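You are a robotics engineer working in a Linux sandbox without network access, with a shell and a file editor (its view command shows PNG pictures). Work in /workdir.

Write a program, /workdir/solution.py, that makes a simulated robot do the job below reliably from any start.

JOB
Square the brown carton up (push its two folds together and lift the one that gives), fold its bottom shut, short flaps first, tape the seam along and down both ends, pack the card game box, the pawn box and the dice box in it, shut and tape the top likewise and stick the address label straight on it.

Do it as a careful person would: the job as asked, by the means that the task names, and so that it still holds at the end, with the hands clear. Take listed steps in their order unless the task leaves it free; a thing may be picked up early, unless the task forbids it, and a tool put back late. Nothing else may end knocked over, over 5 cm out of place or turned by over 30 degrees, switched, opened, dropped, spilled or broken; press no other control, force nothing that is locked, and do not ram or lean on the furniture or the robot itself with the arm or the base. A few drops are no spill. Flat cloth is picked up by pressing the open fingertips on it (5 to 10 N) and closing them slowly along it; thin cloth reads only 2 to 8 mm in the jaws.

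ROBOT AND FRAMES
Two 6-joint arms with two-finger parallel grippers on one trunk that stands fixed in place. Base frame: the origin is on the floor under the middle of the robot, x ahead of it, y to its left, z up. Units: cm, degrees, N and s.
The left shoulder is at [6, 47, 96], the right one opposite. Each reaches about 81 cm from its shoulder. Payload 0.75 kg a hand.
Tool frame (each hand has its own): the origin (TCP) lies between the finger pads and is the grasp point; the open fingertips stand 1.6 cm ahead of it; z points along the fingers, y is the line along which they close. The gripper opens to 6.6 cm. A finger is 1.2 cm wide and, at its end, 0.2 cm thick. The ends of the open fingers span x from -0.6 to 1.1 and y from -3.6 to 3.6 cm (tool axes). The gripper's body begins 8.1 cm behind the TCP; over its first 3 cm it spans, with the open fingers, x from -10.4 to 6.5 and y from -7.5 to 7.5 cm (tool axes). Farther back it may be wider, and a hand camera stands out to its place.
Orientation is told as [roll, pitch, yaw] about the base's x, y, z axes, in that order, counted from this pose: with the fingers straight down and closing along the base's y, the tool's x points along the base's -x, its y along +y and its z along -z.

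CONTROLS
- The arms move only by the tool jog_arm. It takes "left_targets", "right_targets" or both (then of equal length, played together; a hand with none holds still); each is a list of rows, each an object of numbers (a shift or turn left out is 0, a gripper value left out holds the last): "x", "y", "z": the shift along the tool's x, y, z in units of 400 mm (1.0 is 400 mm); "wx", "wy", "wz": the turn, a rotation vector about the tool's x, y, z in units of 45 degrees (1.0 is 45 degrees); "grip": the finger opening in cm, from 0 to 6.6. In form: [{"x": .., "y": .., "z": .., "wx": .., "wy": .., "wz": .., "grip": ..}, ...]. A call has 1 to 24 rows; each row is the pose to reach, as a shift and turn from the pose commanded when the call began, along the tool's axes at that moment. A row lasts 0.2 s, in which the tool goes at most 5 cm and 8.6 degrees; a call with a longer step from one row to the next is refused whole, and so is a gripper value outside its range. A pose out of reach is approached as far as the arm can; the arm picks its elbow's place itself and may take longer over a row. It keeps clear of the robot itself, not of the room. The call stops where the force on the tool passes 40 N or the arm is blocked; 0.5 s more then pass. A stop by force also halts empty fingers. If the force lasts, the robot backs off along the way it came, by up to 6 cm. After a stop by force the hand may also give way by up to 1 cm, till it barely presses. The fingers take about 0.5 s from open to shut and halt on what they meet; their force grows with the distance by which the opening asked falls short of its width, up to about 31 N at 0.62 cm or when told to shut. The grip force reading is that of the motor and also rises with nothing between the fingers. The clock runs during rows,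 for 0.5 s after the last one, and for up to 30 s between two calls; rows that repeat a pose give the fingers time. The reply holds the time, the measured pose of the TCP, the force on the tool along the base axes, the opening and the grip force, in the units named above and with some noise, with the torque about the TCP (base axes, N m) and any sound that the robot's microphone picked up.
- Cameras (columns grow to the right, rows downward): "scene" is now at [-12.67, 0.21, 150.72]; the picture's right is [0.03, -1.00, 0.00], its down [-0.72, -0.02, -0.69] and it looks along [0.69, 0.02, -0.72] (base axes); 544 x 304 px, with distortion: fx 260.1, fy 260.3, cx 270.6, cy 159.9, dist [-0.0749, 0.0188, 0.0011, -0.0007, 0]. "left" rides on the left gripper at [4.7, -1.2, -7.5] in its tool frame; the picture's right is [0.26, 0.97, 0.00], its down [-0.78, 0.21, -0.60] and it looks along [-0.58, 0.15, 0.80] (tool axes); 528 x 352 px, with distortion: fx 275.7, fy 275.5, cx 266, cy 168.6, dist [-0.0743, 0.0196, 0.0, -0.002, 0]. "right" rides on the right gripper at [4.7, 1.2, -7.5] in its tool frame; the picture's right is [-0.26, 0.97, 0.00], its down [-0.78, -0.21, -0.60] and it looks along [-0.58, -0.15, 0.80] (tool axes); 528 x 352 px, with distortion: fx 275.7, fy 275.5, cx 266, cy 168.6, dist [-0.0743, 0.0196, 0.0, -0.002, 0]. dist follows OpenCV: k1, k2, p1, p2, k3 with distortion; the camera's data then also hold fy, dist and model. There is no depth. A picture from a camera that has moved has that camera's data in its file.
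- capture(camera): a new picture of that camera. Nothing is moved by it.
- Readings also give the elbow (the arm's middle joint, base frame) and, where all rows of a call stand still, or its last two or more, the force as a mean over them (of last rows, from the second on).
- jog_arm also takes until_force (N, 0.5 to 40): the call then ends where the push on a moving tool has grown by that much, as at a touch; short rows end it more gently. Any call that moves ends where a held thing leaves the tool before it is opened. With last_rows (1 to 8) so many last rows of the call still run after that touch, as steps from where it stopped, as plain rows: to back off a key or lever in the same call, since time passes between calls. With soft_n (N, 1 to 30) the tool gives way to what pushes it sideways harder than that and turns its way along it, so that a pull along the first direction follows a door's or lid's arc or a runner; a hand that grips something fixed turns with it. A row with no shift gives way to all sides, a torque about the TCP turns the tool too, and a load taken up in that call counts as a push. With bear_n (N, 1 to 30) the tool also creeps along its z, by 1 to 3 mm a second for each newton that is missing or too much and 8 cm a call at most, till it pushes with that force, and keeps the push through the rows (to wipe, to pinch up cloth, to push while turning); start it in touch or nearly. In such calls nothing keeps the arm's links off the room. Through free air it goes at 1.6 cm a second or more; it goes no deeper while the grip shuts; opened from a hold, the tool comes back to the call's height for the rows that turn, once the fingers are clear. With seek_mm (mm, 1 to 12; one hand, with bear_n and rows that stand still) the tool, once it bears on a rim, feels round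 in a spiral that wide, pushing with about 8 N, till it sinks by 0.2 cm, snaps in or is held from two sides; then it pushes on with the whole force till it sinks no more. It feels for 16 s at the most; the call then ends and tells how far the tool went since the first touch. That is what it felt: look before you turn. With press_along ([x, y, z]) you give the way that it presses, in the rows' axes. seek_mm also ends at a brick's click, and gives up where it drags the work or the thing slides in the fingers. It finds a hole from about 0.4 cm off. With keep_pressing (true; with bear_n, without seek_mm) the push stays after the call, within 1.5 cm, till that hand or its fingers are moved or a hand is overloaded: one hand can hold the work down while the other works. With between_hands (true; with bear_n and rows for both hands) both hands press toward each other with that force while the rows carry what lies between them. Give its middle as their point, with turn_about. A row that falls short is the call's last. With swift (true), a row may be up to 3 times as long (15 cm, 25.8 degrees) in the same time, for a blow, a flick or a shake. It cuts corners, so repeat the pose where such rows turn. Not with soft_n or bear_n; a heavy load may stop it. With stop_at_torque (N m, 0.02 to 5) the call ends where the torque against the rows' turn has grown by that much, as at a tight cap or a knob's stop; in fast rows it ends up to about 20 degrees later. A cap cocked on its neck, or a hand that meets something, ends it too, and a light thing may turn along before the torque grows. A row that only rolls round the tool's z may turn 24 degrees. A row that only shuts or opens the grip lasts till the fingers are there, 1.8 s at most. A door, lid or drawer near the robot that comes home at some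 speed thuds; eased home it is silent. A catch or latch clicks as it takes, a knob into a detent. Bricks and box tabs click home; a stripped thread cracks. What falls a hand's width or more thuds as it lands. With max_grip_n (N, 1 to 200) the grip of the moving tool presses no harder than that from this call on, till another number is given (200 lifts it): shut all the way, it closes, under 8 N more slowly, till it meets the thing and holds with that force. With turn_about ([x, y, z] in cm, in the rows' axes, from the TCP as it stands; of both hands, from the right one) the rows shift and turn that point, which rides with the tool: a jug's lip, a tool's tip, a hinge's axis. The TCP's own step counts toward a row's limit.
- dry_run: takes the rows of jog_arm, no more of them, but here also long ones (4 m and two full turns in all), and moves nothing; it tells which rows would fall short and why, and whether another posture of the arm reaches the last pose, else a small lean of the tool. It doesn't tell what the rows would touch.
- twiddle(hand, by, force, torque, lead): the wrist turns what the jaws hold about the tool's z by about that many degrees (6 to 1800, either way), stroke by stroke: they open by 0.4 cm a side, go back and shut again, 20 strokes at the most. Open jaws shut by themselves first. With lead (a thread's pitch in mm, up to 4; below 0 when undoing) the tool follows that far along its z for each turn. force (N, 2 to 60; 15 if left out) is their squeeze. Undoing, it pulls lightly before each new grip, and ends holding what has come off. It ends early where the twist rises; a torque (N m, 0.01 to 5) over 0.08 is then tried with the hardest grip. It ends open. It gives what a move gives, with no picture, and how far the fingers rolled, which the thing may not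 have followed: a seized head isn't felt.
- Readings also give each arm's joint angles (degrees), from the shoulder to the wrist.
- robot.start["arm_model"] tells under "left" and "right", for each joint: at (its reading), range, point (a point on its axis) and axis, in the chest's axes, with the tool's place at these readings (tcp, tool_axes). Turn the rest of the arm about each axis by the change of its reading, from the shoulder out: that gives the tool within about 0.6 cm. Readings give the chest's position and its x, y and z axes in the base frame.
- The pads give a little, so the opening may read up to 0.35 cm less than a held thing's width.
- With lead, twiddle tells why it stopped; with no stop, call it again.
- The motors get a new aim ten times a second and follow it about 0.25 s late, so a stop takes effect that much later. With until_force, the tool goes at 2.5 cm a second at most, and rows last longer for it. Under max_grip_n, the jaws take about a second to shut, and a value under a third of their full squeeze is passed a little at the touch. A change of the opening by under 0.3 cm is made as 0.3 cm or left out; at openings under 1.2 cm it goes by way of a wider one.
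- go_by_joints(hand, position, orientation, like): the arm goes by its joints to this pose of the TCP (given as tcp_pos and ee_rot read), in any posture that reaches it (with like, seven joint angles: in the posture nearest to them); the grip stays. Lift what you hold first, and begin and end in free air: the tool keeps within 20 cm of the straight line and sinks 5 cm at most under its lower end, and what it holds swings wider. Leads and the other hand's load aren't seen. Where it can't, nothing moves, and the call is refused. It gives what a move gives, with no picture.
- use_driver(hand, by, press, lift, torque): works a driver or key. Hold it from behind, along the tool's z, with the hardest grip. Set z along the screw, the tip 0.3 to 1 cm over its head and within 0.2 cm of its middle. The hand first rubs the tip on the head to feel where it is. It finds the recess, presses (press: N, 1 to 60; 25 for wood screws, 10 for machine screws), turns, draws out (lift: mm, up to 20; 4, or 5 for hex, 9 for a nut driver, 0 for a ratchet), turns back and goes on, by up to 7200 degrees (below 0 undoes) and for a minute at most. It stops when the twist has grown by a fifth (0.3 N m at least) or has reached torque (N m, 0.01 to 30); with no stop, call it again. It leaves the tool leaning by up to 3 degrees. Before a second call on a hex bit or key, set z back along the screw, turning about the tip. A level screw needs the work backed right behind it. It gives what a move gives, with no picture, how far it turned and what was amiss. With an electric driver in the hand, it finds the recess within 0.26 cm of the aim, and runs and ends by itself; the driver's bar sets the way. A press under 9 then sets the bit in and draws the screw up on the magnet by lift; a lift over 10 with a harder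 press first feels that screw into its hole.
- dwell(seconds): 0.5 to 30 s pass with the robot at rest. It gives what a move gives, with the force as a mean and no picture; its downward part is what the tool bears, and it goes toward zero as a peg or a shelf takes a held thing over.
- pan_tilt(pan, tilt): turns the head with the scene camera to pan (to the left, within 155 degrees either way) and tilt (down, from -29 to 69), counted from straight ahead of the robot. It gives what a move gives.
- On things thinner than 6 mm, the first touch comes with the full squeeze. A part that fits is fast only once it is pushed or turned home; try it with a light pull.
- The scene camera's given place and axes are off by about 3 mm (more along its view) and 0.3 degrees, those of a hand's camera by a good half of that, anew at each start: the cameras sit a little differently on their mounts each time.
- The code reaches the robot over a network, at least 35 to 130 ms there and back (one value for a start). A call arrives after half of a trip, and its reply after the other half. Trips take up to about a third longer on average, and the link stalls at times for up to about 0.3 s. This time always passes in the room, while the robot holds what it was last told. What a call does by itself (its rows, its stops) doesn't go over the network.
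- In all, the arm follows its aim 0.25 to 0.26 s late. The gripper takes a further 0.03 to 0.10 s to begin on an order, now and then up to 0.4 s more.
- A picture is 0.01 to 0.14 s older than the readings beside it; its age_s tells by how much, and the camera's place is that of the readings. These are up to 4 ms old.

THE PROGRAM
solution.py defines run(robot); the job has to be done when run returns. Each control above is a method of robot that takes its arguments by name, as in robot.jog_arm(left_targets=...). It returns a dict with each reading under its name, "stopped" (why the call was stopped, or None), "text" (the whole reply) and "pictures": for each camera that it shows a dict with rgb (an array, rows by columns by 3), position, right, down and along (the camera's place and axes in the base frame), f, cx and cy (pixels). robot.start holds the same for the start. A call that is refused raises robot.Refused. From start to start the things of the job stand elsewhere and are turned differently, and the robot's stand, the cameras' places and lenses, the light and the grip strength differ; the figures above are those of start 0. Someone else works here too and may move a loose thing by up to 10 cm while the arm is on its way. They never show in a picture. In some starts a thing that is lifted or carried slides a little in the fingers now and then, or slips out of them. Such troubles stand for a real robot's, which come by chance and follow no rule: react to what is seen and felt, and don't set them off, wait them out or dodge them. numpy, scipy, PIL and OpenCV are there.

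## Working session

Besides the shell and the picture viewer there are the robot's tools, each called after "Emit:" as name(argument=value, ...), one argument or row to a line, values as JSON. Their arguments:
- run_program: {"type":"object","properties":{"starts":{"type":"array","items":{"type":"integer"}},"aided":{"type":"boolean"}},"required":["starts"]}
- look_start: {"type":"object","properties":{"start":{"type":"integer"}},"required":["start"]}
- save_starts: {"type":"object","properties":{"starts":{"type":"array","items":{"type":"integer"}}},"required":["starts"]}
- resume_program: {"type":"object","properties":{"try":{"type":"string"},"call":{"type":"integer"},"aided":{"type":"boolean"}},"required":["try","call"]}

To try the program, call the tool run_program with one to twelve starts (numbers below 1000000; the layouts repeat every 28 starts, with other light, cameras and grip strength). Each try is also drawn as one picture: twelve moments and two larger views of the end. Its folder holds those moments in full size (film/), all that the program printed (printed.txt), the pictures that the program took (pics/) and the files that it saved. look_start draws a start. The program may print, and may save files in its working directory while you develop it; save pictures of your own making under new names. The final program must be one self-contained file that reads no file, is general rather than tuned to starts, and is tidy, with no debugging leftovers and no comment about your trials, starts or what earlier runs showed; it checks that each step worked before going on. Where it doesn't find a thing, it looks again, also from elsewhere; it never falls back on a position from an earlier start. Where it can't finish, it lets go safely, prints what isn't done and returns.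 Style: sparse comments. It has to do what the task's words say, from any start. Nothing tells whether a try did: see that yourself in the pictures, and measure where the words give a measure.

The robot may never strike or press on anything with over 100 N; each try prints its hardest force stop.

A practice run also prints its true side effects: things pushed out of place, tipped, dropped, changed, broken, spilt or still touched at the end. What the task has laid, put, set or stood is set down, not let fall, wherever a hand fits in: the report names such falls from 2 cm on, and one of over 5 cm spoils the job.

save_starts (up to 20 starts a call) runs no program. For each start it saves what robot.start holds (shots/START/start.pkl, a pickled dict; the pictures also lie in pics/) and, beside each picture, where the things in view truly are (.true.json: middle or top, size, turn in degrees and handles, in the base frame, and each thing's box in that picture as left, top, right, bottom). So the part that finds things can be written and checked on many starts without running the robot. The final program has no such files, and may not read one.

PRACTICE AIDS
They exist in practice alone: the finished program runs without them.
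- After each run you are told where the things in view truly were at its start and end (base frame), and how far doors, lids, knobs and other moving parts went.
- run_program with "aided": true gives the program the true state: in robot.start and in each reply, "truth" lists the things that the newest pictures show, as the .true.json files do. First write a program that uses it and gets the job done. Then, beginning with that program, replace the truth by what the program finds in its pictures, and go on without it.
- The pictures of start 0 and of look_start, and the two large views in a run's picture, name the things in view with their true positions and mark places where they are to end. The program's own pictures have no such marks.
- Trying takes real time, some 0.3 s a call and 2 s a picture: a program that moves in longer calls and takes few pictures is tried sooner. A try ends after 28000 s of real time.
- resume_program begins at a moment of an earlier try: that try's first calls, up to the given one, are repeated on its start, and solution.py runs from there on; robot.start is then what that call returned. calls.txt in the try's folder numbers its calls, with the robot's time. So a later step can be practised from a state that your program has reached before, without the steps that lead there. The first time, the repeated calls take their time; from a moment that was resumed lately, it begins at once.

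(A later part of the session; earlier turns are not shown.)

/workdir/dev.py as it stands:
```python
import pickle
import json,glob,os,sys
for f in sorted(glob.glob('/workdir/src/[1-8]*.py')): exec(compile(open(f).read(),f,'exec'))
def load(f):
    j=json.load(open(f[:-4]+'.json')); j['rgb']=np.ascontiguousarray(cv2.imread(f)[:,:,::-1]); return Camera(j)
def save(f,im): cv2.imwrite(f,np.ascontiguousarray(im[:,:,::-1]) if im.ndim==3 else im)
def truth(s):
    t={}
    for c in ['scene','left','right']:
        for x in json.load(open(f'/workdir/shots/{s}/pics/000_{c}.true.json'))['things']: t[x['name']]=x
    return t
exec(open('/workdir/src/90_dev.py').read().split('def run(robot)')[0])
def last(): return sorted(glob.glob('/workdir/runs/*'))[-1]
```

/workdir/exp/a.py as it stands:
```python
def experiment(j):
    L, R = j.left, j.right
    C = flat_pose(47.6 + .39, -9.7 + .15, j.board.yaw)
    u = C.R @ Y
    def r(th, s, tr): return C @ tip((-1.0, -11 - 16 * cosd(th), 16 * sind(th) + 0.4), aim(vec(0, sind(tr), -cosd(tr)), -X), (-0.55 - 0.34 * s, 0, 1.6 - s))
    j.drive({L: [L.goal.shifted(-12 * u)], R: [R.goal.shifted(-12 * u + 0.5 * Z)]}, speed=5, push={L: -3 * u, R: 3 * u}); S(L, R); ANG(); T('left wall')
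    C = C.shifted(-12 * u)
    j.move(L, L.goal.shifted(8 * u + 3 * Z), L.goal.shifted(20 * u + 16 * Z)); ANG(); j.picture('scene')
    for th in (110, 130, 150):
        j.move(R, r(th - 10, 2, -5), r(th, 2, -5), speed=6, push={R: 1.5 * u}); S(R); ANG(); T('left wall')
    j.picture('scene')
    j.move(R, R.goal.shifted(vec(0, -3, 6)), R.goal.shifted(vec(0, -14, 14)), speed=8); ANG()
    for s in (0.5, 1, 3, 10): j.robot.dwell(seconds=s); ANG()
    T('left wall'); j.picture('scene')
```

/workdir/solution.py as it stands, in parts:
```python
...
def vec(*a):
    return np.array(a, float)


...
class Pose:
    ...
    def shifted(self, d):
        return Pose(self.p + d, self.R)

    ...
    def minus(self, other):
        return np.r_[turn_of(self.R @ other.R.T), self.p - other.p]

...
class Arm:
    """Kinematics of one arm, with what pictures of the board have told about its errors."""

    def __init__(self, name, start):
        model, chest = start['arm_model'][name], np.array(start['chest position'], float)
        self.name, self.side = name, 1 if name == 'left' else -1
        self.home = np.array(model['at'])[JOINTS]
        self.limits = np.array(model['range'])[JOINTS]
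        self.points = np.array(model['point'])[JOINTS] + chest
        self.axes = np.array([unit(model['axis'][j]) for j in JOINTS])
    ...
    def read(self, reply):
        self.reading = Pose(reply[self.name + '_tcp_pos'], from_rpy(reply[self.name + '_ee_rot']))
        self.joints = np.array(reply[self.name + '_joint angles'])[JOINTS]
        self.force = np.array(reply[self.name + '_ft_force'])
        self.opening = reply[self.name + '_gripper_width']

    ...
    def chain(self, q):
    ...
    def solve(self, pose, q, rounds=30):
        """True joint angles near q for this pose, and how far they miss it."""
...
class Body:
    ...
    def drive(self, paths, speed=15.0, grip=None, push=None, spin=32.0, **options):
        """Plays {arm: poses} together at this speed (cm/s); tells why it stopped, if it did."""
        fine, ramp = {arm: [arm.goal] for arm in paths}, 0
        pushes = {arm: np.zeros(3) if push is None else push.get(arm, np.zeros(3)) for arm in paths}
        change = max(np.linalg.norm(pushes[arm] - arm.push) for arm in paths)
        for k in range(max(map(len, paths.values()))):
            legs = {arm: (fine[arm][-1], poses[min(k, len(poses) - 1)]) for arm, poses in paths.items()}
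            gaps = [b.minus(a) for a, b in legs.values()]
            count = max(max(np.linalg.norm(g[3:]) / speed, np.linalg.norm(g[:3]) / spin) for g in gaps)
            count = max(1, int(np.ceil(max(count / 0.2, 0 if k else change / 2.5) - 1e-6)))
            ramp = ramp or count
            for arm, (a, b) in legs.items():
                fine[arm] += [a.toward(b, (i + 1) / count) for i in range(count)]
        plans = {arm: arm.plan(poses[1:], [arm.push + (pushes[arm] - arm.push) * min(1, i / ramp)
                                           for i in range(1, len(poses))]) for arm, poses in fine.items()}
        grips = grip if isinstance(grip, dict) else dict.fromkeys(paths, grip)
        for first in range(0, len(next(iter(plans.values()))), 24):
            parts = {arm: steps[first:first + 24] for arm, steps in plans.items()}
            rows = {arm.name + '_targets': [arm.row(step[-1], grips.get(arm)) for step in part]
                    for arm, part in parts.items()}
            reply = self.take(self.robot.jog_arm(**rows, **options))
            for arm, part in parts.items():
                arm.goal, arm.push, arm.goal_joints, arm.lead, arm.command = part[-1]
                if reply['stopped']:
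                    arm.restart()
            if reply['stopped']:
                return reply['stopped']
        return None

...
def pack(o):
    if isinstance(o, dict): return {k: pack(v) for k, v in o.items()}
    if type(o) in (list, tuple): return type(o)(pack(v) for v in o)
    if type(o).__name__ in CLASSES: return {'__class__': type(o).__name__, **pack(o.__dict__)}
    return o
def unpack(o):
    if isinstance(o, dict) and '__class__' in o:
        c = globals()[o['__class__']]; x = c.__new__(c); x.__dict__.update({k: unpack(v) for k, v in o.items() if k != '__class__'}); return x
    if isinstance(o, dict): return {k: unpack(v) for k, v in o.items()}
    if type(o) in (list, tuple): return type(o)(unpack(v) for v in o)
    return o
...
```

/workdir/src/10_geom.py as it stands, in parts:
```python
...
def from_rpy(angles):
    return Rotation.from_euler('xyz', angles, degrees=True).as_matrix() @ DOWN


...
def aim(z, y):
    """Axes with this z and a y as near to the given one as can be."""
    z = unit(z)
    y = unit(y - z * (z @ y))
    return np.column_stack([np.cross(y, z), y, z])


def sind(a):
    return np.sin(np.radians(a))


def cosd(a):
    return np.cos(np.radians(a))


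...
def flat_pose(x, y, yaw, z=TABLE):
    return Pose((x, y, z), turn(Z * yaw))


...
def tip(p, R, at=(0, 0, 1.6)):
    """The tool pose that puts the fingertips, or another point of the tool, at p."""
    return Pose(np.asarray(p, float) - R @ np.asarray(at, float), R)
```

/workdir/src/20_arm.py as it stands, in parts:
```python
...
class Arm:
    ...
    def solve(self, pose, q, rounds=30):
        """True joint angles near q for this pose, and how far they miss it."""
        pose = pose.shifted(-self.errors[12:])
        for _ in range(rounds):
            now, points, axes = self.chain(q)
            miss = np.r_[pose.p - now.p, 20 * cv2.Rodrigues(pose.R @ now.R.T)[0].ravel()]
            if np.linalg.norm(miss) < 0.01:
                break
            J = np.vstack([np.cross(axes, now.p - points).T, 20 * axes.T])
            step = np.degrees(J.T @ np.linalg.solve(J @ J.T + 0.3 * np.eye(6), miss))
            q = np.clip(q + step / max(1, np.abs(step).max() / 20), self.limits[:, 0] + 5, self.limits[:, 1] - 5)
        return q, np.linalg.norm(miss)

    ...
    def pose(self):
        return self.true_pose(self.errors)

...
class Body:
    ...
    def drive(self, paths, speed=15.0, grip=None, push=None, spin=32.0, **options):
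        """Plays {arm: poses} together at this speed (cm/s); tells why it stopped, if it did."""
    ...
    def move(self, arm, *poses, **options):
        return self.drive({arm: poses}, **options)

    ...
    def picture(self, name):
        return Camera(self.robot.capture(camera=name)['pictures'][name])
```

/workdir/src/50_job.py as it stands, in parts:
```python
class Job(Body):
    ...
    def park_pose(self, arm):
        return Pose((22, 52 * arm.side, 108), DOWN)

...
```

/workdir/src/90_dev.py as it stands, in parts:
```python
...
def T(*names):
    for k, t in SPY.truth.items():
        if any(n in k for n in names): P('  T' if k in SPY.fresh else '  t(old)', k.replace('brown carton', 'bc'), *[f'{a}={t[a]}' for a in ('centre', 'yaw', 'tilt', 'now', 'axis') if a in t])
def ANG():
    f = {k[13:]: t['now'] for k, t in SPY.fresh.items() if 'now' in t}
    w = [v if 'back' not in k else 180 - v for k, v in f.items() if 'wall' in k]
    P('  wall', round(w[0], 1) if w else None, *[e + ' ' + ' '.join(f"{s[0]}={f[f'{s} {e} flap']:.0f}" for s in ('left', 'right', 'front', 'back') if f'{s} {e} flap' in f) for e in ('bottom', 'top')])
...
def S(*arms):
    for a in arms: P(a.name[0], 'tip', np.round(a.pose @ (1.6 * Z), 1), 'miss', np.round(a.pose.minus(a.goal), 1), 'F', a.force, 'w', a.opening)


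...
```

```bash
cd /workdir && cat > dry.py <<'E'
# offline run of solution.py with a robot that follows exactly; catches reach errors
import sys, os, pickle, numpy as np
g = {'__name__': 'sol'}
src = open('/workdir/solution.py').read()
exec(compile(src, 'solution.py', 'exec'), g)
class Stub:
    class Refused(Exception): pass
    def __init__(s): s.start = pickle.load(open('/workdir/shots/0/start.pkl', 'rb')) if not g['RESUME'] else {}; s.t = 0; s.lo = {}; s.hi = {}
    def __getattr__(s, name):
        def call(**kw):
            job = g['SPY'].job; r = dict(stopped=None, text='', clock=s.t)
            for a in (job.left, job.right):
                q = a.joints; p = a.reading; w = a.opening
                rows = kw.get(a.name + '_targets')
                if rows:
                    last = g['Pose']()
                    for row in rows:
                        l = g['Pose'](40 * np.array([row[k] for k in 'xyz']), g['turn'](45 * np.array([row['w' + k] for k in 'xyz'])))
                        d = l.minus(last); last = l; w = row.get('grip', w)
                        if np.linalg.norm(d[:3]) > 8.6 or np.linalg.norm(d[3:]) > 5: print('ROW TOO LONG', g['SPY'].n, d.round(1))
                        p = a.command @ l; q2 = a.solve(p.shifted(a.errors[12:]), q)[0]
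                        if abs(q2 - q).max() > 14: print('FAST JOINT', g['SPY'].n, a.name, (q2 - q).round(), q.round())
                        q = q2
                        s.lo[a.name] = np.minimum(s.lo.get(a.name, q), q); s.hi[a.name] = np.maximum(s.hi.get(a.name, q), q)
                if kw.get('hand') == a.name: q = np.delete(kw['like'], 2); p = a.chain(q)[0]
                r.update({a.name + '_tcp_pos': p.p, a.name + '_ee_rot': g['to_rpy'](p.R), a.name + '_joint angles': np.insert(q, 2, 0), a.name + '_ft_force': [0, 0, 0], a.name + '_torque': [0, 0, 0], a.name + '_gripper_width': w})
            s.t += 0.6 + 0.2 * max(len(kw.get(k + '_targets', [])) for k in ('left', 'right')) + kw.get('seconds', 0)
            if name == 'capture': r['pictures'] = {kw['camera']: pickle.load(open('/workdir/shots/0/start.pkl', 'rb'))['pictures'][kw['camera']]}
            return r
        return call
os.makedirs('/workdir/tmp/dry', exist_ok=True); os.chdir('/workdir/tmp/dry')
r = Stub(); g['run'](r)
log = open('log.txt').read()
print(log if len(sys.argv) > 1 else log[log.index('Traceback'):] if 'Traceback' in log else 'ok', 'time', round(r.t))
for k in r.lo: print(k, r.lo[k].round(), r.hi[k].round())
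E
cat >> mk <<'E'
[ -n "$2" ] && [ -z "$NODRY" ] && python3 dry.py
E
./mk exp/a.py 016_start0 34 | tail -4; python3 - <<'E'
exec(open('/workdir/dev.py').read())
d=pickle.load(open('runs/016_start0/dev.pkl','rb')); j=unpack(pickle.loads(d['snaps'][34])); L=j['left']
print(L.limits, L.joints, L.goal.p, L.goal.R)
for s in range(0,14,2): print(s, L.solve(L.goal.shifted(vec(-.11,-1,0)*s),L.goal_joints))
E
```

```text
sol.Failed: the left hand cannot reach [46. -7. 78.]

[34] real time 0.04
 time 0
[[-175.  175.]
 [-104.   70.]
 [   2.  178.]
 [-175.  175.]
 [-105.  126.]
 [-175.  175.]] [ 36.2  54.8  69.   53.5  47.  -98. ] [47.31  2.23 77.62] [[ 0.08  0.99 -0.08]
 [ 0.7  -0.11 -0.7 ]
 [-0.71  0.   -0.71]]
0 (array([ 35.93,  55.01,  68.52,  57.1 ,  47.09, -97.88]), np.float64(0.0014120165612610982))
2 (array([ 37.78,  56.98,  64.35,  55.58,  47.  , -94.19]), np.float64(0.0004923100864418739))
4 (array([ 39.57,  59.23,  59.62,  53.76,  47.17, -90.21]), np.float64(0.00499535061203848))
6 (array([ 41.28,  61.87,  54.1 ,  51.61,  47.71, -85.85]), np.float64(0.00010504410621752575))
8 (array([ 42.93,  65.  ,  47.53,  49.08,  48.73, -81.05]), np.float64(0.03359212524102805))
10 (array([ 44.51,  65.  ,  40.22,  46.38,  50.2 , -76.04]), np.float64(4.477456686620725))
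12 (array([ 46.02,  65.  ,  32.83,  43.79,  51.89, -71.21]), np.float64(9.078527519653193))
```

```bash
cd /workdir && python3 - <<'E'
s=open('src/20_arm.py').read()
s=s.replace('''        pose = pose.shifted(-self.errors[12:])
''','''        pose = pose.shifted(-self.errors[12:])
        low, high = self.limits.T + self.errors[:6] + [[2], [-2]]
''')
s=s.replace("self.limits[:, 0] + 5, self.limits[:, 1] - 5)","low, high)")
open('src/20_arm.py','w').write(s)
s=open('exp/a.py').read()
s=s.replace("L.goal.shifted(-12 * u)], R: [R.goal.shifted(-12 * u + 0.5 * Z)]","L.goal.shifted(-8 * u + 1.5 * Z)], R: [R.goal.shifted(-8 * u + 0.5 * Z)]").replace("C.shifted(-12 * u)","C.shifted(-8 * u)")
open('exp/a.py','w').write(s)
E
./mk exp/a.py 016_start0 34
```

```text
ok time 32
left [ 25.  27.  48.  45.  47. -95.] [ 46.  63.  81.  53.  64. -79.]
right [ 25.  15.  69.  -5.  72. -61.] [ 40.  41.  94.  -3.  85. -45.]
```

Emit:
resume_program(
  try="runs/016_start0",
  call=34,
  aided=true,
)

```text
start 0: the program ran to its end; ended at 80 s after 13 calls; force stops 0; side effects: none; picture: runs/018_start0/film.png
truly, at the start (base frame, cm): card game box middle [38.0, 9.3, 77.0], turned -94.0 degrees; brown carton inside top [42.0, -8.8, 84.2], turned -97.0 degrees; pawn box middle [53.7, 5.5, 77.4], turned -16.0 degrees; dice box middle [33.9, 17.3, 76.9], turned -115.0 degrees; address label middle [60.5, 16.8, 83.4], turned -97.0 degrees; brown carton front bottom flap middle [37.4, -8.3, 76.1], turned to 0.0 degrees (shut 90.0, open 0.0); brown carton left bottom flap middle [38.1, -5.3, 76.7], turned to 0.0 degrees (shut 90.0, open 0.0); brown carton back bottom flap middle [35.6, -24.2, 77.0], turned to 0.0 degrees (shut 90.0, open 0.0); brown carton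 left wall middle [46.8, -6.3, 76.7], turned to 2.0 degrees (shut 90.0, open 0.0); brown carton back wall middle [44.6, -25.2, 77.0], turned to 178.0 degrees (shut 90.0, open 0.0); packing board middle [47.5, -17.5, 75.4], turned -97.0 degrees; label feeder middle [63.1, 16.5, 79.6], turned -97.0 degrees; brown carton left top flap middle [55.5, -7.3, 76.7], turned to 0.0 degrees (shut 90.0, open 0.0); brown carton front top flap middle [55.5, -10.4, 76.1], turned to 0.0 degrees (shut 90.0, open 0.0); brown carton back top flap middle [53.7, -26.2, 77.0], turned to 0.0 degrees (shut 90.0, open 0.0)
truly, at the end (base frame, cm): brown carton middle [47.4, -6.3, 76.1], turned -96.0 degrees; card game box middle [38.0, 9.4, 77.0], turned -94.0 degrees; brown carton inside top [42.9, -5.8, 84.2], turned -96.0 degrees; pawn box middle [55.6, 7.8, 77.4], turned -9.0 degrees; dice box middle [33.9, 17.3, 76.9], turned -115.0 degrees; address label middle [60.5, 16.8, 83.4], turned -97.0 degrees; brown carton back wall middle [46.4, -14.9, 89.9], turned to 122.7 degrees (shut 90.0, open 0.0); brown carton right wall middle [45.6, -21.7, 82.9], turned to 57.3 degrees (shut 90.0, open 0.0); brown carton left wall middle [48.1, 0.5, 83.1], turned to 57.3 degrees (shut 90.0, open 0.0); brown carton right top flap middle [54.3, -22.6, 82.9], turned to 0.1 degrees (shut 90.0, open 0.0); brown carton back top flap middle [55.5, -15.9, 89.9], turned to 0.1 degrees (shut 90.0, open 0.0); brown carton left bottom flap middle [39.5, 1.5, 83.1], turned to 0.3 degrees (shut 90.0, open 0.0); brown carton right bottom flap middle [36.9, -20.6, 82.9], turned to 0.2 degrees (shut 90.0, open 0.0); brown carton back bottom flap middle [37.3, -13.8, 89.9], turned to 0.0 degrees (shut 90.0, open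 0.0); brown carton left top flap middle [56.8, -0.5, 83.1], turned to 0.7 degrees (shut 90.0, open 0.0); label feeder middle [63.1, 16.5, 79.6], turned -97.0 degrees
truly, parts that move: brown carton front bottom flap turns from 90 (shut) to 0 (open) degrees: 0 at the start, 0 to 0.4 on the way, 0.3 at the end; brown carton left bottom flap turns from 90 (shut) to 0 (open) degrees: 0 at the start, 0 to 0.3 on the way, 0.3 at the end; brown carton back bottom flap turns from 90 (shut) to 0 (open) degrees: 0 at the start, 0 to 0 on the way, 0 at the end; brown carton left wall turns from 90 (shut) to 0 (open) degrees: 2 at the start, 2 to 114.7 on the way, 57.3 at the end; brown carton back wall turns from 90 (shut) to 0 (open) degrees: 178 at the start, 65.3 to 178 on the way, 122.7 at the end; brown carton left top flap turns from 90 (shut) to 0 (open) degrees: 0 at the start, 0 to 0.7 on the way, 0.7 at the end; brown carton front top flap turns from 90 (shut) to 0 (open) degrees: 0 at the start, 0 to 0 on the way, 0 at the end; brown carton back top flap turns from 90 (shut) to 0 (open) degrees: 0 at the start, 0 to 0.1 on the way, 0.1 at the end
```

```bash
cd /workdir && ./lg | cut -c1-110 && ./see 3 1 3
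```

```text
runs/018_start0
[35] l tip [46.6 -6.4 77.7] miss [ 0.4  0.3  0.   0.3  0.5 -0.3] F [-6.5 10.7  1.7] w 4.0
[35] r tip [ 43.8 -29.2  91.3] miss [ 1.1 -1.3  0.8  0.1  0.7  0.8] F [3.1 1.6 8.6] w 4.0
[35]   wall 96.0 bottom l=0 r=0 f=0 b=0 top l=0 r=0
[35]   T bc left wall centre=[47.0, -6.7, 86.1] now=96.0 axis=[-0.99, 0.11, 0.0]
[36]   wall 91.0 bottom r=0 f=0 b=0 top r=0 b=0
[38] r tip [ 45.1 -23.8  89.4] miss [ 0.4  0.   0.3 -0.2  0.4 -0. ] F [-5.  -3.3 -0.7] w 4.0
[38]   wall 111.1 bottom r=0 f=0 b=0 top l=0 r=0 b=0
[38]   T bc left wall centre=[46.6, -3.2, 83.7] now=111.1 axis=[-1.0, 0.05, 0.0]
[39] r tip [ 45.9 -18.8  86.7] miss [ 0.5  0.1  0.1 -0.   0.6  0.1] F [-4.3 -3.7  0.9] w 4.0
[39]   wall 113.7 bottom l=0 r=0 f=0 b=0 top l=0 r=0 b=0
[39]   T bc left wall centre=[48.4, 2.3, 83.5] now=113.7 axis=[-0.99, 0.11, 0.0]
[40] r tip [ 46.3 -15.9  82.4] miss [ 0.2 -0.  -0.9  0.   0.1 -0. ] F [-5.4 -6.7  2.2] w 4.0
[40]   wall 114.7 bottom l=0 r=0 f=0 b=0 top l=1 r=0
[40]   T bc left wall centre=[49.1, 7.2, 83.5] now=114.7 axis=[-0.99, 0.14, 0.0]
[42]   wall 57.3 bottom l=0 r=0 b=0 top l=1 r=0 b=0
[43]   wall 57.3 bottom l=0 r=0 b=0 top l=1 r=0 b=0
[44]   wall 57.3 bottom l=0 r=0 b=0 top l=1 r=0 b=0
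[45]   wall 57.3 bottom l=0 r=0 b=0 top l=1 r=0 b=0
[46]   wall 57.3 bottom l=0 r=0 b=0 top l=1 r=0 b=0
[46]   T bc left wall centre=[48.1, 0.5, 83.1] now=57.3 axis=[-0.99, 0.11, 0.0]
[47] real time 61.79
```

```bash
cd /workdir
cat > exp/a.py <<'E'
def experiment(j):
    L, R = j.left, j.right
    j.drive({L: [j.park_pose(L).shifted(vec(10, -15, 0))], R: [j.park_pose(R).shifted(vec(10, 10, 0))]})
    j.picture('scene')
    C = flat_pose(46.4 + .39, -9.3 + .15, j.board.yaw)
    u = C.R @ Y
    def l(d, h, tl=22): return C @ tip((-1.0, 11.4 - d, h), aim(vec(0, -sind(tl), -cosd(tl)), X), (0.55, 0, 1.6)).shifted(Y * 1.1 * cosd(tl))
    def r(th, back=0, up=0):
        tilt = np.interp(th, [2, 10, 30, 70, 90, 150], [18, 20, 35, 50, 45, 12])
        s = np.interp(th, [2, 10, 30, 70, 90, 150], [0, 0, 1.0, 4.0, 4.0, 3.0])
        corner = vec(-1, -11 - 16 * cosd(th), 0.4 + 16 * sind(th))
        at = corner + s * vec(0, cosd(th), -sind(th)) + 0.4 * vec(0, -sind(th), -cosd(th)) + np.interp(th, [10, 30], [1, 0]) * vec(0, -0.3, -0.3)
        return C @ tip(at + vec(0, -back, up), from_rpy((tilt, 0, 0)), (0, -3.3, 1.6))
    j.drive({L: [l(-1, 8)], R: [r(2, 1, 8)]}, grip={L: 5, R: 6.6})
    j.drive({L: [l(-1, 0.2)], R: [r(2, 1)]}, speed=8); S(L, R)
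    for f in (9, 12, 15, 18):
        j.drive({L: [l(0, 0.0)], R: [r(2)]}, speed=3, push={L: -f * u, R: f * u})
        j.drive({L: [l(0, 0.0)], R: [r(8)]}, speed=2, push={L: -f * u, R: f * u}); S(L, R); ANG(); T('left wall')
        if SPY.truth['brown carton left wall']['now'] > 5: break
    j.picture('scene'); j.picture('right')
    for th, f, tl in ((15, 13, 22), (30, 9, 25), (45, 7, 30), (60, 5, 40), (75, 4, 45), (90, 4, 45)):
        j.drive({L: [l(0, 0.0, tl)], R: [r(th)]}, speed=4, push={L: -f * u, R: f * u}); S(L, R); ANG(); T('left wall')
    j.picture('scene'); j.picture('right')
E
./mk exp/a.py 007_start0 14
```

```text
ok time 31
left [  23.  -16.   56.   -4.   46. -101.] [ 51.  55. 104.  56.  93.  72.]
right [ 10. -19.  94.  -4.  39. -24.] [ 40.  24. 116.  64.  95.  83.]
```

Emit:
resume_program(
  try="runs/007_start0",
  call=14,
  aided=true,
)

```text
start 0: the program ran to its end; ended at 49 s after 22 calls; force stops 0; side effects: parcel board is still touched; swap carton is still touched; swap carton right is still touched; swap carton left is still touched; swap carton back is still touched; picture: runs/019_start0/film.png
truly, at the start (base frame, cm): card game box middle [38.0, 9.3, 77.0], turned -94.0 degrees; brown carton inside top [42.0, -8.8, 84.2], turned -97.0 degrees; pawn box middle [53.7, 5.5, 77.4], turned -16.0 degrees; dice box middle [33.9, 17.3, 76.9], turned -115.0 degrees; address label middle [60.5, 16.8, 83.4], turned -97.0 degrees; brown carton front bottom flap middle [37.4, -8.3, 76.1], turned to 0.0 degrees (shut 90.0, open 0.0); brown carton left bottom flap middle [38.1, -5.3, 76.7], turned to 0.0 degrees (shut 90.0, open 0.0); brown carton back bottom flap middle [35.6, -24.2, 77.0], turned to 0.0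 degrees (shut 90.0, open 0.0); brown carton left wall middle [46.8, -6.3, 76.7], turned to 2.0 degrees (shut 90.0, open 0.0); brown carton back wall middle [44.6, -25.2, 77.0], turned to 178.0 degrees (shut 90.0, open 0.0); packing board middle [47.5, -17.5, 75.4], turned -97.0 degrees; label feeder middle [63.1, 16.5, 79.6], turned -97.0 degrees; brown carton left top flap middle [55.5, -7.3, 76.7], turned to 0.0 degrees (shut 90.0, open 0.0); brown carton front top flap middle [55.5, -10.4, 76.1], turned to 0.0 degrees (shut 90.0, open 0.0); brown carton back top flap middle [53.7, -26.2, 77.0], turned to 0.0 degrees (shut 90.0, open 0.0)
truly, at the end (base frame, cm): brown carton middle [48.2, -7.7, 80.2], turned -96.0 degrees; card game box middle [38.0, 9.3, 77.0], turned -94.0 degrees; brown carton inside top [44.2, -4.5, 88.0], turned -96.0 degrees; pawn box middle [55.1, 5.9, 77.4], turned -13.0 degrees; dice box middle [33.9, 17.3, 76.9], turned -115.0 degrees; address label middle [60.5, 16.8, 83.4], turned -97.0 degrees; brown carton back wall middle [47.1, -19.7, 90.9], turned to 159.1 degrees (shut 90.0, open 0.0); brown carton right bottom flap middle [38.0, -23.2, 89.2], turned to -0.0 degrees (shut 90.0, open 0.0); brown carton left wall middle [48.7, -3.2, 82.1], turned to 20.9 degrees (shut 90.0, open 0.0); brown carton back bottom flap middle [38.0, -18.8, 91.0], turned to 0.0 degrees (shut 90.0, open 0.0); brown carton back top flap middle [56.2, -20.6, 90.8], turned to 0.0 degrees (shut 90.0, open 0.0); brown carton left bottom flap middle [40.0, -2.4, 82.1], turned to 0.0 degrees (shut 90.0, open 0.0); brown carton left top flap middle [57.4, -4.1, 82.0], turned to 0.1 degrees (shut 90.0, open 0.0); brown carton front bottom flap middle [39.2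, -6.8, 80.3], turned to 0.0 degrees (shut 90.0, open 0.0); brown carton front top flap middle [57.3, -8.6, 80.1], turned to 0.0 degrees (shut 90.0, open 0.0); packing board middle [47.5, -17.5, 75.4], turned -97.0 degrees
truly, parts that move: brown carton front bottom flap turns from 90 (shut) to 0 (open) degrees: 0 at the start, 0 to 0 on the way, 0 at the end; brown carton left bottom flap turns from 90 (shut) to 0 (open) degrees: 0 at the start, 0 to 0 on the way, 0 at the end; brown carton back bottom flap turns from 90 (shut) to 0 (open) degrees: 0 at the start, 0 to 0 on the way, 0 at the end; brown carton left wall turns from 90 (shut) to 0 (open) degrees: 2 at the start, 2 to 20.9 on the way, 20.9 at the end; brown carton back wall turns from 90 (shut) to 0 (open) degrees: 178 at the start, 159.1 to 178 on the way, 159.1 at the end; brown carton left top flap turns from 90 (shut) to 0 (open) degrees: 0 at the start, 0 to 0.1 on the way, 0.1 at the end; brown carton front top flap turns from 90 (shut) to 0 (open) degrees: 0 at the start, 0 to 0 on the way, 0 at the end; brown carton back top flap turns from 90 (shut) to 0 (open) degrees: 0 at the start, 0 to 0 on the way, 0 at the end
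```

```bash
cd /workdir && ./lg | cut -c1-110 && ./see 2 1 4
```

```text
runs/019_start0
[18] l tip [47.1  3.8 76.3] miss [ 0.1 -0.1  0.1 -0.1 -0.  -0. ] F [0.7 0.7 4.5] w 4.98
[18] r tip [ 43.  -34.1  77.1] miss [-0.2  0.2 -0.2  0.  -0.1 -0. ] F [ 0.6 -0.6  1.8] w 6.59
[20] l tip [46.4  2.3 76.3] miss [-0.4  0.5 -0.1 -0.7 -0.5  0.2] F [-4.1 14.7  4.9] w 4.98
[20] r tip [ 43.  -32.6  78.9] miss [ 0.3  0.2  0.3 -0.1  0.4 -0. ] F [ 0.1 -9.  -4.5] w 6.59
[20]   wall 2.0 bottom l=0 f=0 b=0 top l=0 f=0 b=0
[20]   T bc left wall centre=[47.0, -6.3, 77.2] now=2.0 axis=[-0.99, 0.11, 0.0]
[22] l tip [46.6  2.  76.3] miss [-0.8  0.4 -0.1 -0.5 -0.8  0.2] F [-5.  21.2  3. ] w 4.98
[22] r tip [ 43.  -32.8  78.7] miss [ 0.4  0.2  0.2 -0.   0.1 -0.2] F [ -0.1 -14.9  -3.4] w 6.61
[22]   wall 2.0 bottom l=0 f=0 b=0 top l=0 f=0 b=0
[22]   T bc left wall centre=[47.1, -6.6, 77.2] now=2.0 axis=[-0.99, 0.11, 0.0]
[24] l tip [46.7  2.  76.3] miss [-1.1  0.2  0.1 -0.4 -0.8  0.2] F [-0.9 20.5  3.9] w 4.98
[24] r tip [ 43.3 -32.9  78.9] miss [ 0.3 -0.2 -0.   0.2  0.1 -0. ] F [  1.9 -18.7  -2.7] w 6.61
[24]   wall 2.0 bottom l=0 f=0 b=0 top l=0 f=0 b=0
[24]   T bc left wall centre=[47.3, -6.6, 77.2] now=2.0 axis=[-0.99, 0.11, 0.0]
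[26] l tip [46.7  1.9 76.3] miss [-1.2  0.4  0.2 -0.4 -0.8  0.2] F [-2.4 26.5  4.6] w 4.98
[26] r tip [ 43.4 -32.9  79. ] miss [ 0.5 -0.4 -0.1  0.3  0.   0. ] F [  1.1 -23.1  -2.1] w 6.61
[26]   wall 2.0 bottom l=0 f=0 b=0 top l=0 f=0 b=0
[26]   T bc left wall centre=[47.3, -6.6, 77.2] now=2.0 axis=[-0.99, 0.11, 0.0]
[29] l tip [46.7  2.  76.3] miss [-1.2  0.4 -0.  -0.4 -0.8  0.2] F [-2.  18.9  4.7] w 4.98
[29] r tip [ 43.3 -32.8  81.1] miss [ 0.3 -0.1 -0.5  0.2 -0.4 -0. ] F [  2.2 -18.3  -1.9] w 6.61
[29]   wall 2.0 bottom l=0 f=0 b=0 top l=0 f=0 b=0
[29]   T bc left wall centre=[47.3, -6.5, 77.6] now=2.0 axis=[-0.99, 0.11, 0.0]
[30] l tip [45.3  0.7 76.4] miss [-1.4  0.7 -1.2 -1.8 -2.1  0.3] F [ 6.2 -5.  -3.4] w 5.0
[30] r tip [ 42.6 -28.7  85.5] miss [ 1.2  0.9  1.4 -0.7  1.7  0.1] F [ 0.9 -1.  -4.2] w 6.59
[30]   wall 2.0 bottom l=0 f=0 b=0 top l=0 f=0 b=0
[30]   T bc left wall centre=[46.0, -7.5, 79.4] now=2.0 axis=[-1.0, 0.1, 0.01]
[31] l tip [45.1  0.5 76.4] miss [-1.   0.6 -1.5 -2.  -2.3  0.2] F [ 7.  -4.8 -3.1] w 5.0
[31] r tip [ 43.4 -25.9  88.3] miss [ 1.1  0.   1.  -0.3  1.6  0.3] F [ 0.7 -1.3 -1.4] w 6.59
[31]   wall 2.0 bottom l=0 f=0 b=0 top l=0 f=0 b=0
[31]   T bc left wall centre=[45.9, -7.4, 80.2] now=2.0 axis=[-1.0, 0.09, 0.01]
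[32] l tip [46.1  1.5 76.6] miss [-0.6  0.4 -0.8 -1.  -1.2  0.3] F [ 6.8 -2.8 -2.6] w 4.98
[32] r tip [ 44.1 -24.1  89.8] miss [ 0.6  0.1 -0.1  0.   0.3  0.2] F [-3.4 -6.1  2.7] w 6.59
[32]   wall 2.0 bottom l=0 f=0 b=0 top l=0 f=0 b=0
[32]   T bc left wall centre=[46.8, -6.2, 80.4] now=2.0 axis=[-0.99, 0.11, 0.01]
[33] l tip [47.2  2.7 76.6] miss [-0.4 -0.1  0.2  0.1 -0.   0.3] F [-0.7  7.7  6.6] w 4.97
[33] r tip [ 45.4 -22.6  90.6] miss [ 0.2 -0.4 -1.9  0.9 -1.3  0.3] F [ -5.  -12.9   5.5] w 6.59
[33]   wall 2.1 bottom l=0 f=0 b=0 top l=0 f=0 b=0
[33]   T bc left wall centre=[47.8, -5.0, 80.6] now=2.1 axis=[-0.99, 0.11, 0.01]
[34] l tip [47.9  3.3 76.6] miss [-0.7 -0.1  0.8  0.8  0.7  0.3] F [-2.5 11.7 12.2] w 4.96
[34] r tip [ 46.8 -21.3  90.8] miss [-0.6 -0.9 -3.4  1.9 -3.2  0.1] F [ -8.6 -21.4   7.4] w 6.59
[34]   wall 20.9 bottom l=0 f=0 b=0 top l=0 f=0 b=0
[34]   T bc left wall centre=[48.7, -3.3, 82.1] now=20.9 axis=[-0.99, 0.1, 0.01]
[36] real time 70.65
```

```bash
cd /workdir && cat > exp/a.py <<'E'
def experiment(j):
    L, R = j.left, j.right
    j.drive({L: [j.park_pose(L).shifted(vec(10, -15, 0))], R: [j.park_pose(R).shifted(vec(10, 10, 0))]})
    j.picture('scene')
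    C = flat_pose(46.4 + .39, -9.3 + .15, j.board.yaw)
    u = C.R @ Y
    def l(d, h, tl=22): return C @ tip((-1.0, 11.2 - d, h + 1.1 * sind(tl)), aim(vec(0, -sind(tl), -cosd(tl)), X), (-0.55, 0, 1.6))
    def r(th, back=0, up=0):
        tilt = np.interp(th, [2, 30, 70, 100, 150], [3.5, 3.5, 10, 10, 4])
        return C @ tip(vec(-1, -11 - 16 * cosd(th) + 6.5 - back, 0.8 + 16 * sind(th) + up), from_rpy((tilt, 0, 0)), (0, 3.3, 1.6))
    j.drive({L: [l(-1, 8)], R: [r(2, 1, 8)]}, grip={L: 5, R: 6.6})
    j.drive({L: [l(-1, 0.2)], R: [r(2, 0.8, -0.15)]}, speed=8); S(L, R)
    for f in (5, 7, 9, 12, 15):
        j.drive({L: [l(0, 0.0)], R: [r(2, 0, -0.15)]}, speed=3, push={L: -f * u, R: f * u})
        j.drive({L: [l(0, 0.0)], R: [r(8)]}, speed=2, push={L: -f * u, R: f * u}); S(L, R); ANG(); T('left wall')
        if SPY.truth['brown carton left wall']['now'] > 4: break
    j.picture('scene'); j.picture('right')
    for th, f, tl in ((15, 12, 22), (30, 9, 25), (45, 7, 30), (60, 5, 40), (75, 4, 45), (90, 4, 45)):
        j.drive({L: [l(0, 0.0, tl)], R: [r(th)]}, speed=4, push={L: -f * u, R: f * u}); S(L, R); ANG(); T('left wall')
    j.picture('scene'); j.picture('right')
E
./mk exp/a.py 007_start0 14
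```

```text
ok time 36
left [  23.  -16.   56.   -4.   46. -101.] [ 49.  55. 104.  56.  93.  72.]
right [ 11. -19.  79.  -4.  42.   8.] [ 40.  26. 111.  10.  95.  83.]
```

Emit:
resume_program(
  try="runs/007_start0",
  call=14,
  aided=true,
)

```text
start 0: the program ran to its end; ended at 47 s after 20 calls; force stops 0; side effects: parcel board is still touched; swap carton right is still touched; swap carton back is still touched; swap carton left is still touched; swap pawns is still touched; picture: runs/020_start0/film.png
truly, at the start (base frame, cm): card game box middle [38.0, 9.3, 77.0], turned -94.0 degrees; brown carton inside top [42.0, -8.8, 84.2], turned -97.0 degrees; pawn box middle [53.7, 5.5, 77.4], turned -16.0 degrees; dice box middle [33.9, 17.3, 76.9], turned -115.0 degrees; address label middle [60.5, 16.8, 83.4], turned -97.0 degrees; brown carton front bottom flap middle [37.4, -8.3, 76.1], turned to 0.0 degrees (shut 90.0, open 0.0); brown carton left bottom flap middle [38.1, -5.3, 76.7], turned to 0.0 degrees (shut 90.0, open 0.0); brown carton back bottom flap middle [35.6, -24.2, 77.0], turned to 0.0 degrees (shut 90.0, open 0.0); brown carton left wall middle [46.8, -6.3, 76.7], turned to 2.0 degrees (shut 90.0, open 0.0); brown carton back wall middle [44.6, -25.2, 77.0], turned to 178.0 degrees (shut 90.0, open 0.0); packing board middle [47.5, -17.5, 75.4], turned -97.0 degrees; label feeder middle [63.1, 16.5, 79.6], turned -97.0 degrees; brown carton left top flap middle [55.5, -7.3, 76.7], turned to 0.0 degrees (shut 90.0, open 0.0); brown carton front top flap middle [55.5, -10.4, 76.1], turned to 0.0 degrees (shut 90.0, open 0.0); brown carton back top flap middle [53.7, -26.2, 77.0], turned to 0.0 degrees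 (shut 90.0, open 0.0)
truly, at the end (base frame, cm): brown carton middle [46.8, -9.3, 76.4], turned -96.0 degrees; card game box middle [38.0, 9.3, 77.0], turned -94.0 degrees; pawn box middle [54.7, 5.2, 77.4], turned -13.0 degrees; dice box middle [33.9, 17.3, 76.9], turned -115.0 degrees; address label middle [60.5, 16.8, 83.4], turned -97.0 degrees; brown carton left wall middle [48.0, 2.1, 84.9], turned to 94.1 degrees (shut 90.0, open 0.0); brown carton back wall middle [46.8, -8.6, 92.8], turned to 85.9 degrees (shut 90.0, open 0.0); brown carton left bottom flap middle [39.3, 3.1, 84.9], turned to 0.0 degrees (shut 90.0, open 0.0); brown carton right wall middle [45.6, -20.1, 84.3], turned to 94.1 degrees (shut 90.0, open 0.0); brown carton back bottom flap middle [37.7, -7.6, 92.7], turned to 0.0 degrees (shut 90.0, open 0.0); brown carton left top flap middle [56.7, 1.2, 85.0], turned to 0.0 degrees (shut 90.0, open 0.0); brown carton right bottom flap middle [36.9, -19.1, 84.2], turned to -0.0 degrees (shut 90.0, open 0.0); brown carton back top flap middle [55.9, -9.6, 92.8], turned to 0.0 degrees (shut 90.0, open 0.0); brown carton right top flap middle [54.3, -21.0, 84.3], turned to 0.0 degrees (shut 90.0, open 0.0); brown carton front bottom flap middle [37.7, -8.3, 76.4], turned to 0.3 degrees (shut 90.0, open 0.0); brown carton front top flap middle [55.9, -10.3, 76.5], turned to 0.2 degrees (shut 90.0, open 0.0)
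truly, parts that move: brown carton front bottom flap turns from 90 (shut) to 0 (open) degrees: 0 at the start, 0 to 0.3 on the way, 0.3 at the end; brown carton left bottom flap turns from 90 (shut) to 0 (open) degrees: 0 at the start, 0 to 0 on the way, 0 at the end; brown carton back bottom flap turns from 90 (shut) to 0 (open) degrees: 0 at the start, 0 to 0 on the way, 0 at the end; brown carton left wall turns from 90 (shut) to 0 (open) degrees: 2 at the start, 2 to 94.1 on the way, 94.1 at the end; brown carton back wall turns from 90 (shut) to 0 (open) degrees: 178 at the start, 85.9 to 178 on the way, 85.9 at the end; brown carton left top flap turns from 90 (shut) to 0 (open) degrees: 0 at the start, 0 to 0 on the way, 0 at the end; brown carton front top flap turns from 90 (shut) to 0 (open) degrees: 0 at the start, 0 to 0.2 on the way, 0.2 at the end; brown carton back top flap turns from 90 (shut) to 0 (open) degrees: 0 at the start, 0 to 0 on the way, 0 at the end
```

```bash
cd /workdir && ./lg | cut -c1-110 && ./see 2 1 4
```

```text
runs/020_start0
[18] l tip [47.1  3.6 76.3] miss [ 0.1 -0.2 -0.  -0.1 -0.  -0. ] F [ 1.5 -0.6  4.2] w 4.98
[18] r tip [ 42.9 -33.4  76.9] miss [-0.1  0.1  0.3 -0.1  0.  -0. ] F [ 0.4 -0.5  2.1] w 6.59
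[20] l tip [47.   2.6 76.3] miss [-0.3  0.1  0.2 -0.1 -0.   0.2] F [-5.1 11.2  4. ] w 5.0
[20] r tip [ 43.  -32.2  78.7] miss [ 0.3  0.2 -0.2 -0.1  0.3 -0. ] F [ 0.2 -4.9 -3.7] w 6.59
[20]   wall 2.0 bottom l=0 f=0 b=0 top l=0 f=0 b=0
[20]   T bc left wall centre=[46.9, -5.9, 77.2] now=2.0 axis=[-0.99, 0.11, 0.0]
[22] l tip [47.1  2.4 76.3] miss [-0.3 -0.1  0.1  0.  -0.1  0.1] F [-4.4 13.4  4.7] w 4.98
[22] r tip [ 43.1 -32.3  78.5] miss [ 0.4  0.1  0.  -0.1  0.2 -0.2] F [-0.9 -8.3 -3.8] w 6.59
[22]   wall 2.8 bottom l=0 f=0 b=0 top l=0 f=0 b=0
[22]   T bc left wall centre=[47.0, -6.1, 77.2] now=2.8 axis=[-0.99, 0.11, 0.0]
[24] l tip [47.3  2.3 76.3] miss [-0.5 -0.3  0.1  0.1 -0.3  0.2] F [-1.6 13.1  3.3] w 4.98
[24] r tip [ 43.2 -32.3  78.6] miss [ 0.5  0.2 -0.4  0.   0.2 -0.1] F [ -0.1 -10.6  -3.3] w 6.59
[24]   wall 8.0 bottom l=0 f=0 b=0 top l=0 f=0 b=0
[24]   T bc left wall centre=[47.1, -6.1, 77.6] now=8.0 axis=[-0.99, 0.11, 0.0]
[27] l tip [47.2  2.3 76.3] miss [-0.7 -0.   0.3  0.1 -0.3  0.2] F [-0.8 16.8  2.1] w 4.98
[27] r tip [ 43.3 -32.   80.6] miss [ 0.7 -0.1 -0.6  0.2  0.1 -0. ] F [ -1.3 -13.5  -1.8] w 6.61
[27]   wall 15.2 bottom l=0 r=-0 f=0 b=0 top l=0 f=0 b=0
[27]   T bc left wall centre=[47.1, -6.0, 78.6] now=15.2 axis=[-0.99, 0.11, 0.0]
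[28] l tip [47.2  2.3 76.3] miss [-0.7  0.1  0.6  0.1 -0.3  0.2] F [ 8.7  4.5 -1.7] w 4.98
[28] r tip [ 43.7 -30.3  84.8] miss [ 1.1 -0.4 -0.4  0.3  0.2  0.3] F [ -1.  -10.3   0.8] w 6.59
[28]   wall 31.6 bottom l=0 r=-0 f=0 b=0 top l=0 f=0 b=0
[28]   T bc left wall centre=[47.2, -5.0, 80.7] now=31.6 axis=[-0.99, 0.11, 0.0]
[29] l tip [47.2  2.3 76.4] miss [-0.5  0.1  0.6  0.1 -0.2  0.2] F [ 8.4  2.7 -1.6] w 5.0
[29] r tip [ 43.9 -27.6  88.3] miss [ 1.  -1.  -0.3  0.3  0.4  0.6] F [ 0.5 -7.3  2.6] w 6.59
[29]   wall 47.5 bottom l=0 r=-0 f=0 b=0 top l=0 f=0 b=0
[29]   T bc left wall centre=[47.4, -3.7, 82.5] now=47.5 axis=[-0.99, 0.11, 0.0]
[30] l tip [47.2  2.3 76.5] miss [-0.3  0.1  0.4  0.1 -0.2  0.3] F [ 7.4  1.7 -3.6] w 5.0
[30] r tip [ 44.3 -24.4  90.7] miss [ 0.8 -0.6 -0.3  0.2  0.2  0.6] F [-6.7 -8.2  8.5] w 6.59
[30]   wall 62.2 bottom l=0 r=-0 f=0 b=0 top l=0 f=0 b=0
[30]   T bc left wall centre=[47.5, -2.0, 83.8] now=62.2 axis=[-0.99, 0.11, 0.0]
[31] l tip [47.3  2.4 76.6] miss [-0.3 -0.1  0.4  0.2 -0.1  0.3] F [1.9 4.7 6.1] w 4.98
[31] r tip [ 44.8 -20.3  92.4] miss [ 1.  -0.6 -0.4  0.3  0.5  0.9] F [-3.8 -6.6 13.5] w 6.59
[31]   wall 78.6 bottom l=0 r=-0 f=0 b=0 top l=0 f=0 b=0
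[31]   T bc left wall centre=[47.8, 0.1, 84.7] now=78.6 axis=[-0.99, 0.11, 0.0]
[32] l tip [47.3  2.3 76.6] miss [-0.7 -0.3  0.3  0.2 -0.1  0.3] F [2.7 2.6 4.5] w 4.98
[32] r tip [ 45.  -16.1  92.9] miss [ 1.5 -1.1  0.3  0.1  0.6  0.8] F [-2.6 -4.9  5. ] w 6.59
[32]   wall 94.1 bottom l=0 r=-0 f=0 b=0 top l=0 f=0 b=0
[32]   T bc left wall centre=[48.0, 2.1, 84.9] now=94.1 axis=[-0.99, 0.11, -0.01]
[34] real time 61.98
```

```bash
cd /workdir
cat > exp/b.py <<'E'
def experiment(j):
    L, R = j.left, j.right
    C = flat_pose(46.8 + .39, -9.3 + .15, j.board.yaw)
    u = C.R @ Y
    def r(th, back=0, up=0):
        tilt = np.interp(th, [2, 30, 70, 100, 150], [3.5, 3.5, 10, 10, 4])
        return C @ tip(vec(-1, -11 - 16 * cosd(th) + 6.5 - back, 1.6 + 16 * sind(th) + up), from_rpy((tilt, 0, 0)), (0, 3.3, 1.6))
    j.drive({L: [L.goal.shifted(-8 * u + 1.5 * Z)], R: [R.goal.shifted(-8 * u + 0.5 * Z)]}, speed=5, push={L: -3 * u, R: 3 * u}); S(L, R); ANG(); T('left wall')
    C = C.shifted(-8 * u)
    j.drive({R: [r(95), r(105)], L: [L.goal]}, speed=6, push={R: 3 * u - 8 * Z, L: -2 * u}); S(L, R); ANG(); T('left wall')
    j.move(L, L.goal.shifted(8 * u + 3 * Z), L.goal.shifted(20 * u + 16 * Z)); ANG(); j.picture('scene')
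    for th in (120, 135, 148):
        j.move(R, r(th - 7), r(th), speed=6, push={R: 1.5 * u - 6 * Z}); S(R); ANG(); T('left wall')
    j.picture('scene')
    j.move(R, *[r(t) for t in (135, 120, 105, 90)], speed=8); ANG()
    j.move(R, R.goal.shifted(vec(0, -2, 4)), R.goal.shifted(vec(0, -14, 8)), speed=8); ANG()
    for s in (0.5, 3): j.robot.dwell(seconds=s); ANG()
    T('left wall'); j.picture('scene')
E
./mk exp/b.py 020_start0 32
```

```text
ok time 23
left [ 23.  26.  53.  45.  46. -98.] [ 45.  60.  83.  55.  65. -83.]
right [ 7.  4. 66.  3. 67. 10.] [41. 40. 93. 10. 83. 44.]
```

Emit:
resume_program(
  try="runs/020_start0",
  call=32,
  aided=true,
)

```text
start 0: the program ran to its end; ended at 68 s after 13 calls; force stops 0; side effects: none; picture: runs/021_start0/film.png
truly, at the start (base frame, cm): card game box middle [38.0, 9.3, 77.0], turned -94.0 degrees; brown carton inside top [42.0, -8.8, 84.2], turned -97.0 degrees; pawn box middle [53.7, 5.5, 77.4], turned -16.0 degrees; dice box middle [33.9, 17.3, 76.9], turned -115.0 degrees; address label middle [60.5, 16.8, 83.4], turned -97.0 degrees; brown carton front bottom flap middle [37.4, -8.3, 76.1], turned to 0.0 degrees (shut 90.0, open 0.0); brown carton left bottom flap middle [38.1, -5.3, 76.7], turned to 0.0 degrees (shut 90.0, open 0.0); brown carton back bottom flap middle [35.6, -24.2, 77.0], turned to 0.0 degrees (shut 90.0, open 0.0); brown carton left wall middle [46.8, -6.3, 76.7], turned to 2.0 degrees (shut 90.0, open 0.0); brown carton back wall middle [44.6, -25.2, 77.0], turned to 178.0 degrees (shut 90.0, open 0.0); packing board middle [47.5, -17.5, 75.4], turned -97.0 degrees; label feeder middle [63.1, 16.5, 79.6], turned -97.0 degrees; brown carton left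 top flap middle [55.5, -7.3, 76.7], turned to 0.0 degrees (shut 90.0, open 0.0); brown carton front top flap middle [55.5, -10.4, 76.1], turned to 0.0 degrees (shut 90.0, open 0.0); brown carton back top flap middle [53.7, -26.2, 77.0], turned to 0.0 degrees (shut 90.0, open 0.0)
truly, at the end (base frame, cm): brown carton middle [46.4, -16.9, 76.1], turned -96.0 degrees; card game box middle [38.0, 9.3, 77.0], turned -94.0 degrees; pawn box middle [54.8, 5.1, 77.4], turned -13.0 degrees; dice box middle [33.9, 17.3, 76.9], turned -115.0 degrees; address label middle [60.5, 16.8, 83.4], turned -97.0 degrees; brown carton right wall middle [45.1, -28.9, 84.2], turned to 83.1 degrees (shut 90.0, open 0.0); label feeder middle [63.1, 16.5, 79.6], turned -97.0 degrees; brown carton right top flap middle [53.8, -29.9, 84.2], turned to 0.0 degrees (shut 90.0, open 0.0); brown carton right bottom flap middle [36.4, -28.0, 84.2], turned to 0.0 degrees (shut 90.0, open 0.0); brown carton back wall middle [46.2, -18.7, 92.3], turned to 96.9 degrees (shut 90.0, open 0.0); brown carton left wall middle [47.5, -6.7, 84.2], turned to 83.1 degrees (shut 90.0, open 0.0); brown carton back top flap middle [55.3, -19.7, 92.3], turned to 0.0 degrees (shut 90.0, open 0.0); brown carton back bottom flap middle [37.1, -17.8, 92.3], turned to 0.1 degrees (shut 90.0, open 0.0); brown carton left bottom flap middle [38.8, -5.7, 84.2], turned to -0.0 degrees (shut 90.0, open 0.0); blue tape gun middle [43.3, -48.8, 78.8], turned 3.0 degrees; brown carton left top flap middle [56.2, -7.6, 84.2], turned to -0.0 degrees (shut 90.0, open 0.0)
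truly, parts that move: brown carton front bottom flap turns from 90 (shut) to 0 (open) degrees: 0 at the start, 0 to 0.8 on the way, 0.8 at the end; brown carton left bottom flap turns from 90 (shut) to 0 (open) degrees: 0 at the start, 0 to 0 on the way, -0 at the end; brown carton back bottom flap turns from 90 (shut) to 0 (open) degrees: 0 at the start, 0 to 0.1 on the way, 0.1 at the end; brown carton left wall turns from 90 (shut) to 0 (open) degrees: 2 at the start, 2 to 135 on the way, 83.1 at the end; brown carton back wall turns from 90 (shut) to 0 (open) degrees: 178 at the start, 45 to 178 on the way, 96.9 at the end; brown carton left top flap turns from 90 (shut) to 0 (open) degrees: 0 at the start, 0 to 0 on the way, -0 at the end; brown carton front top flap turns from 90 (shut) to 0 (open) degrees: 0 at the start, 0 to 0.2 on the way, 0.2 at the end; brown carton back top flap turns from 90 (shut) to 0 (open) degrees: 0 at the start, 0 to 0 on the way, 0 at the end
```

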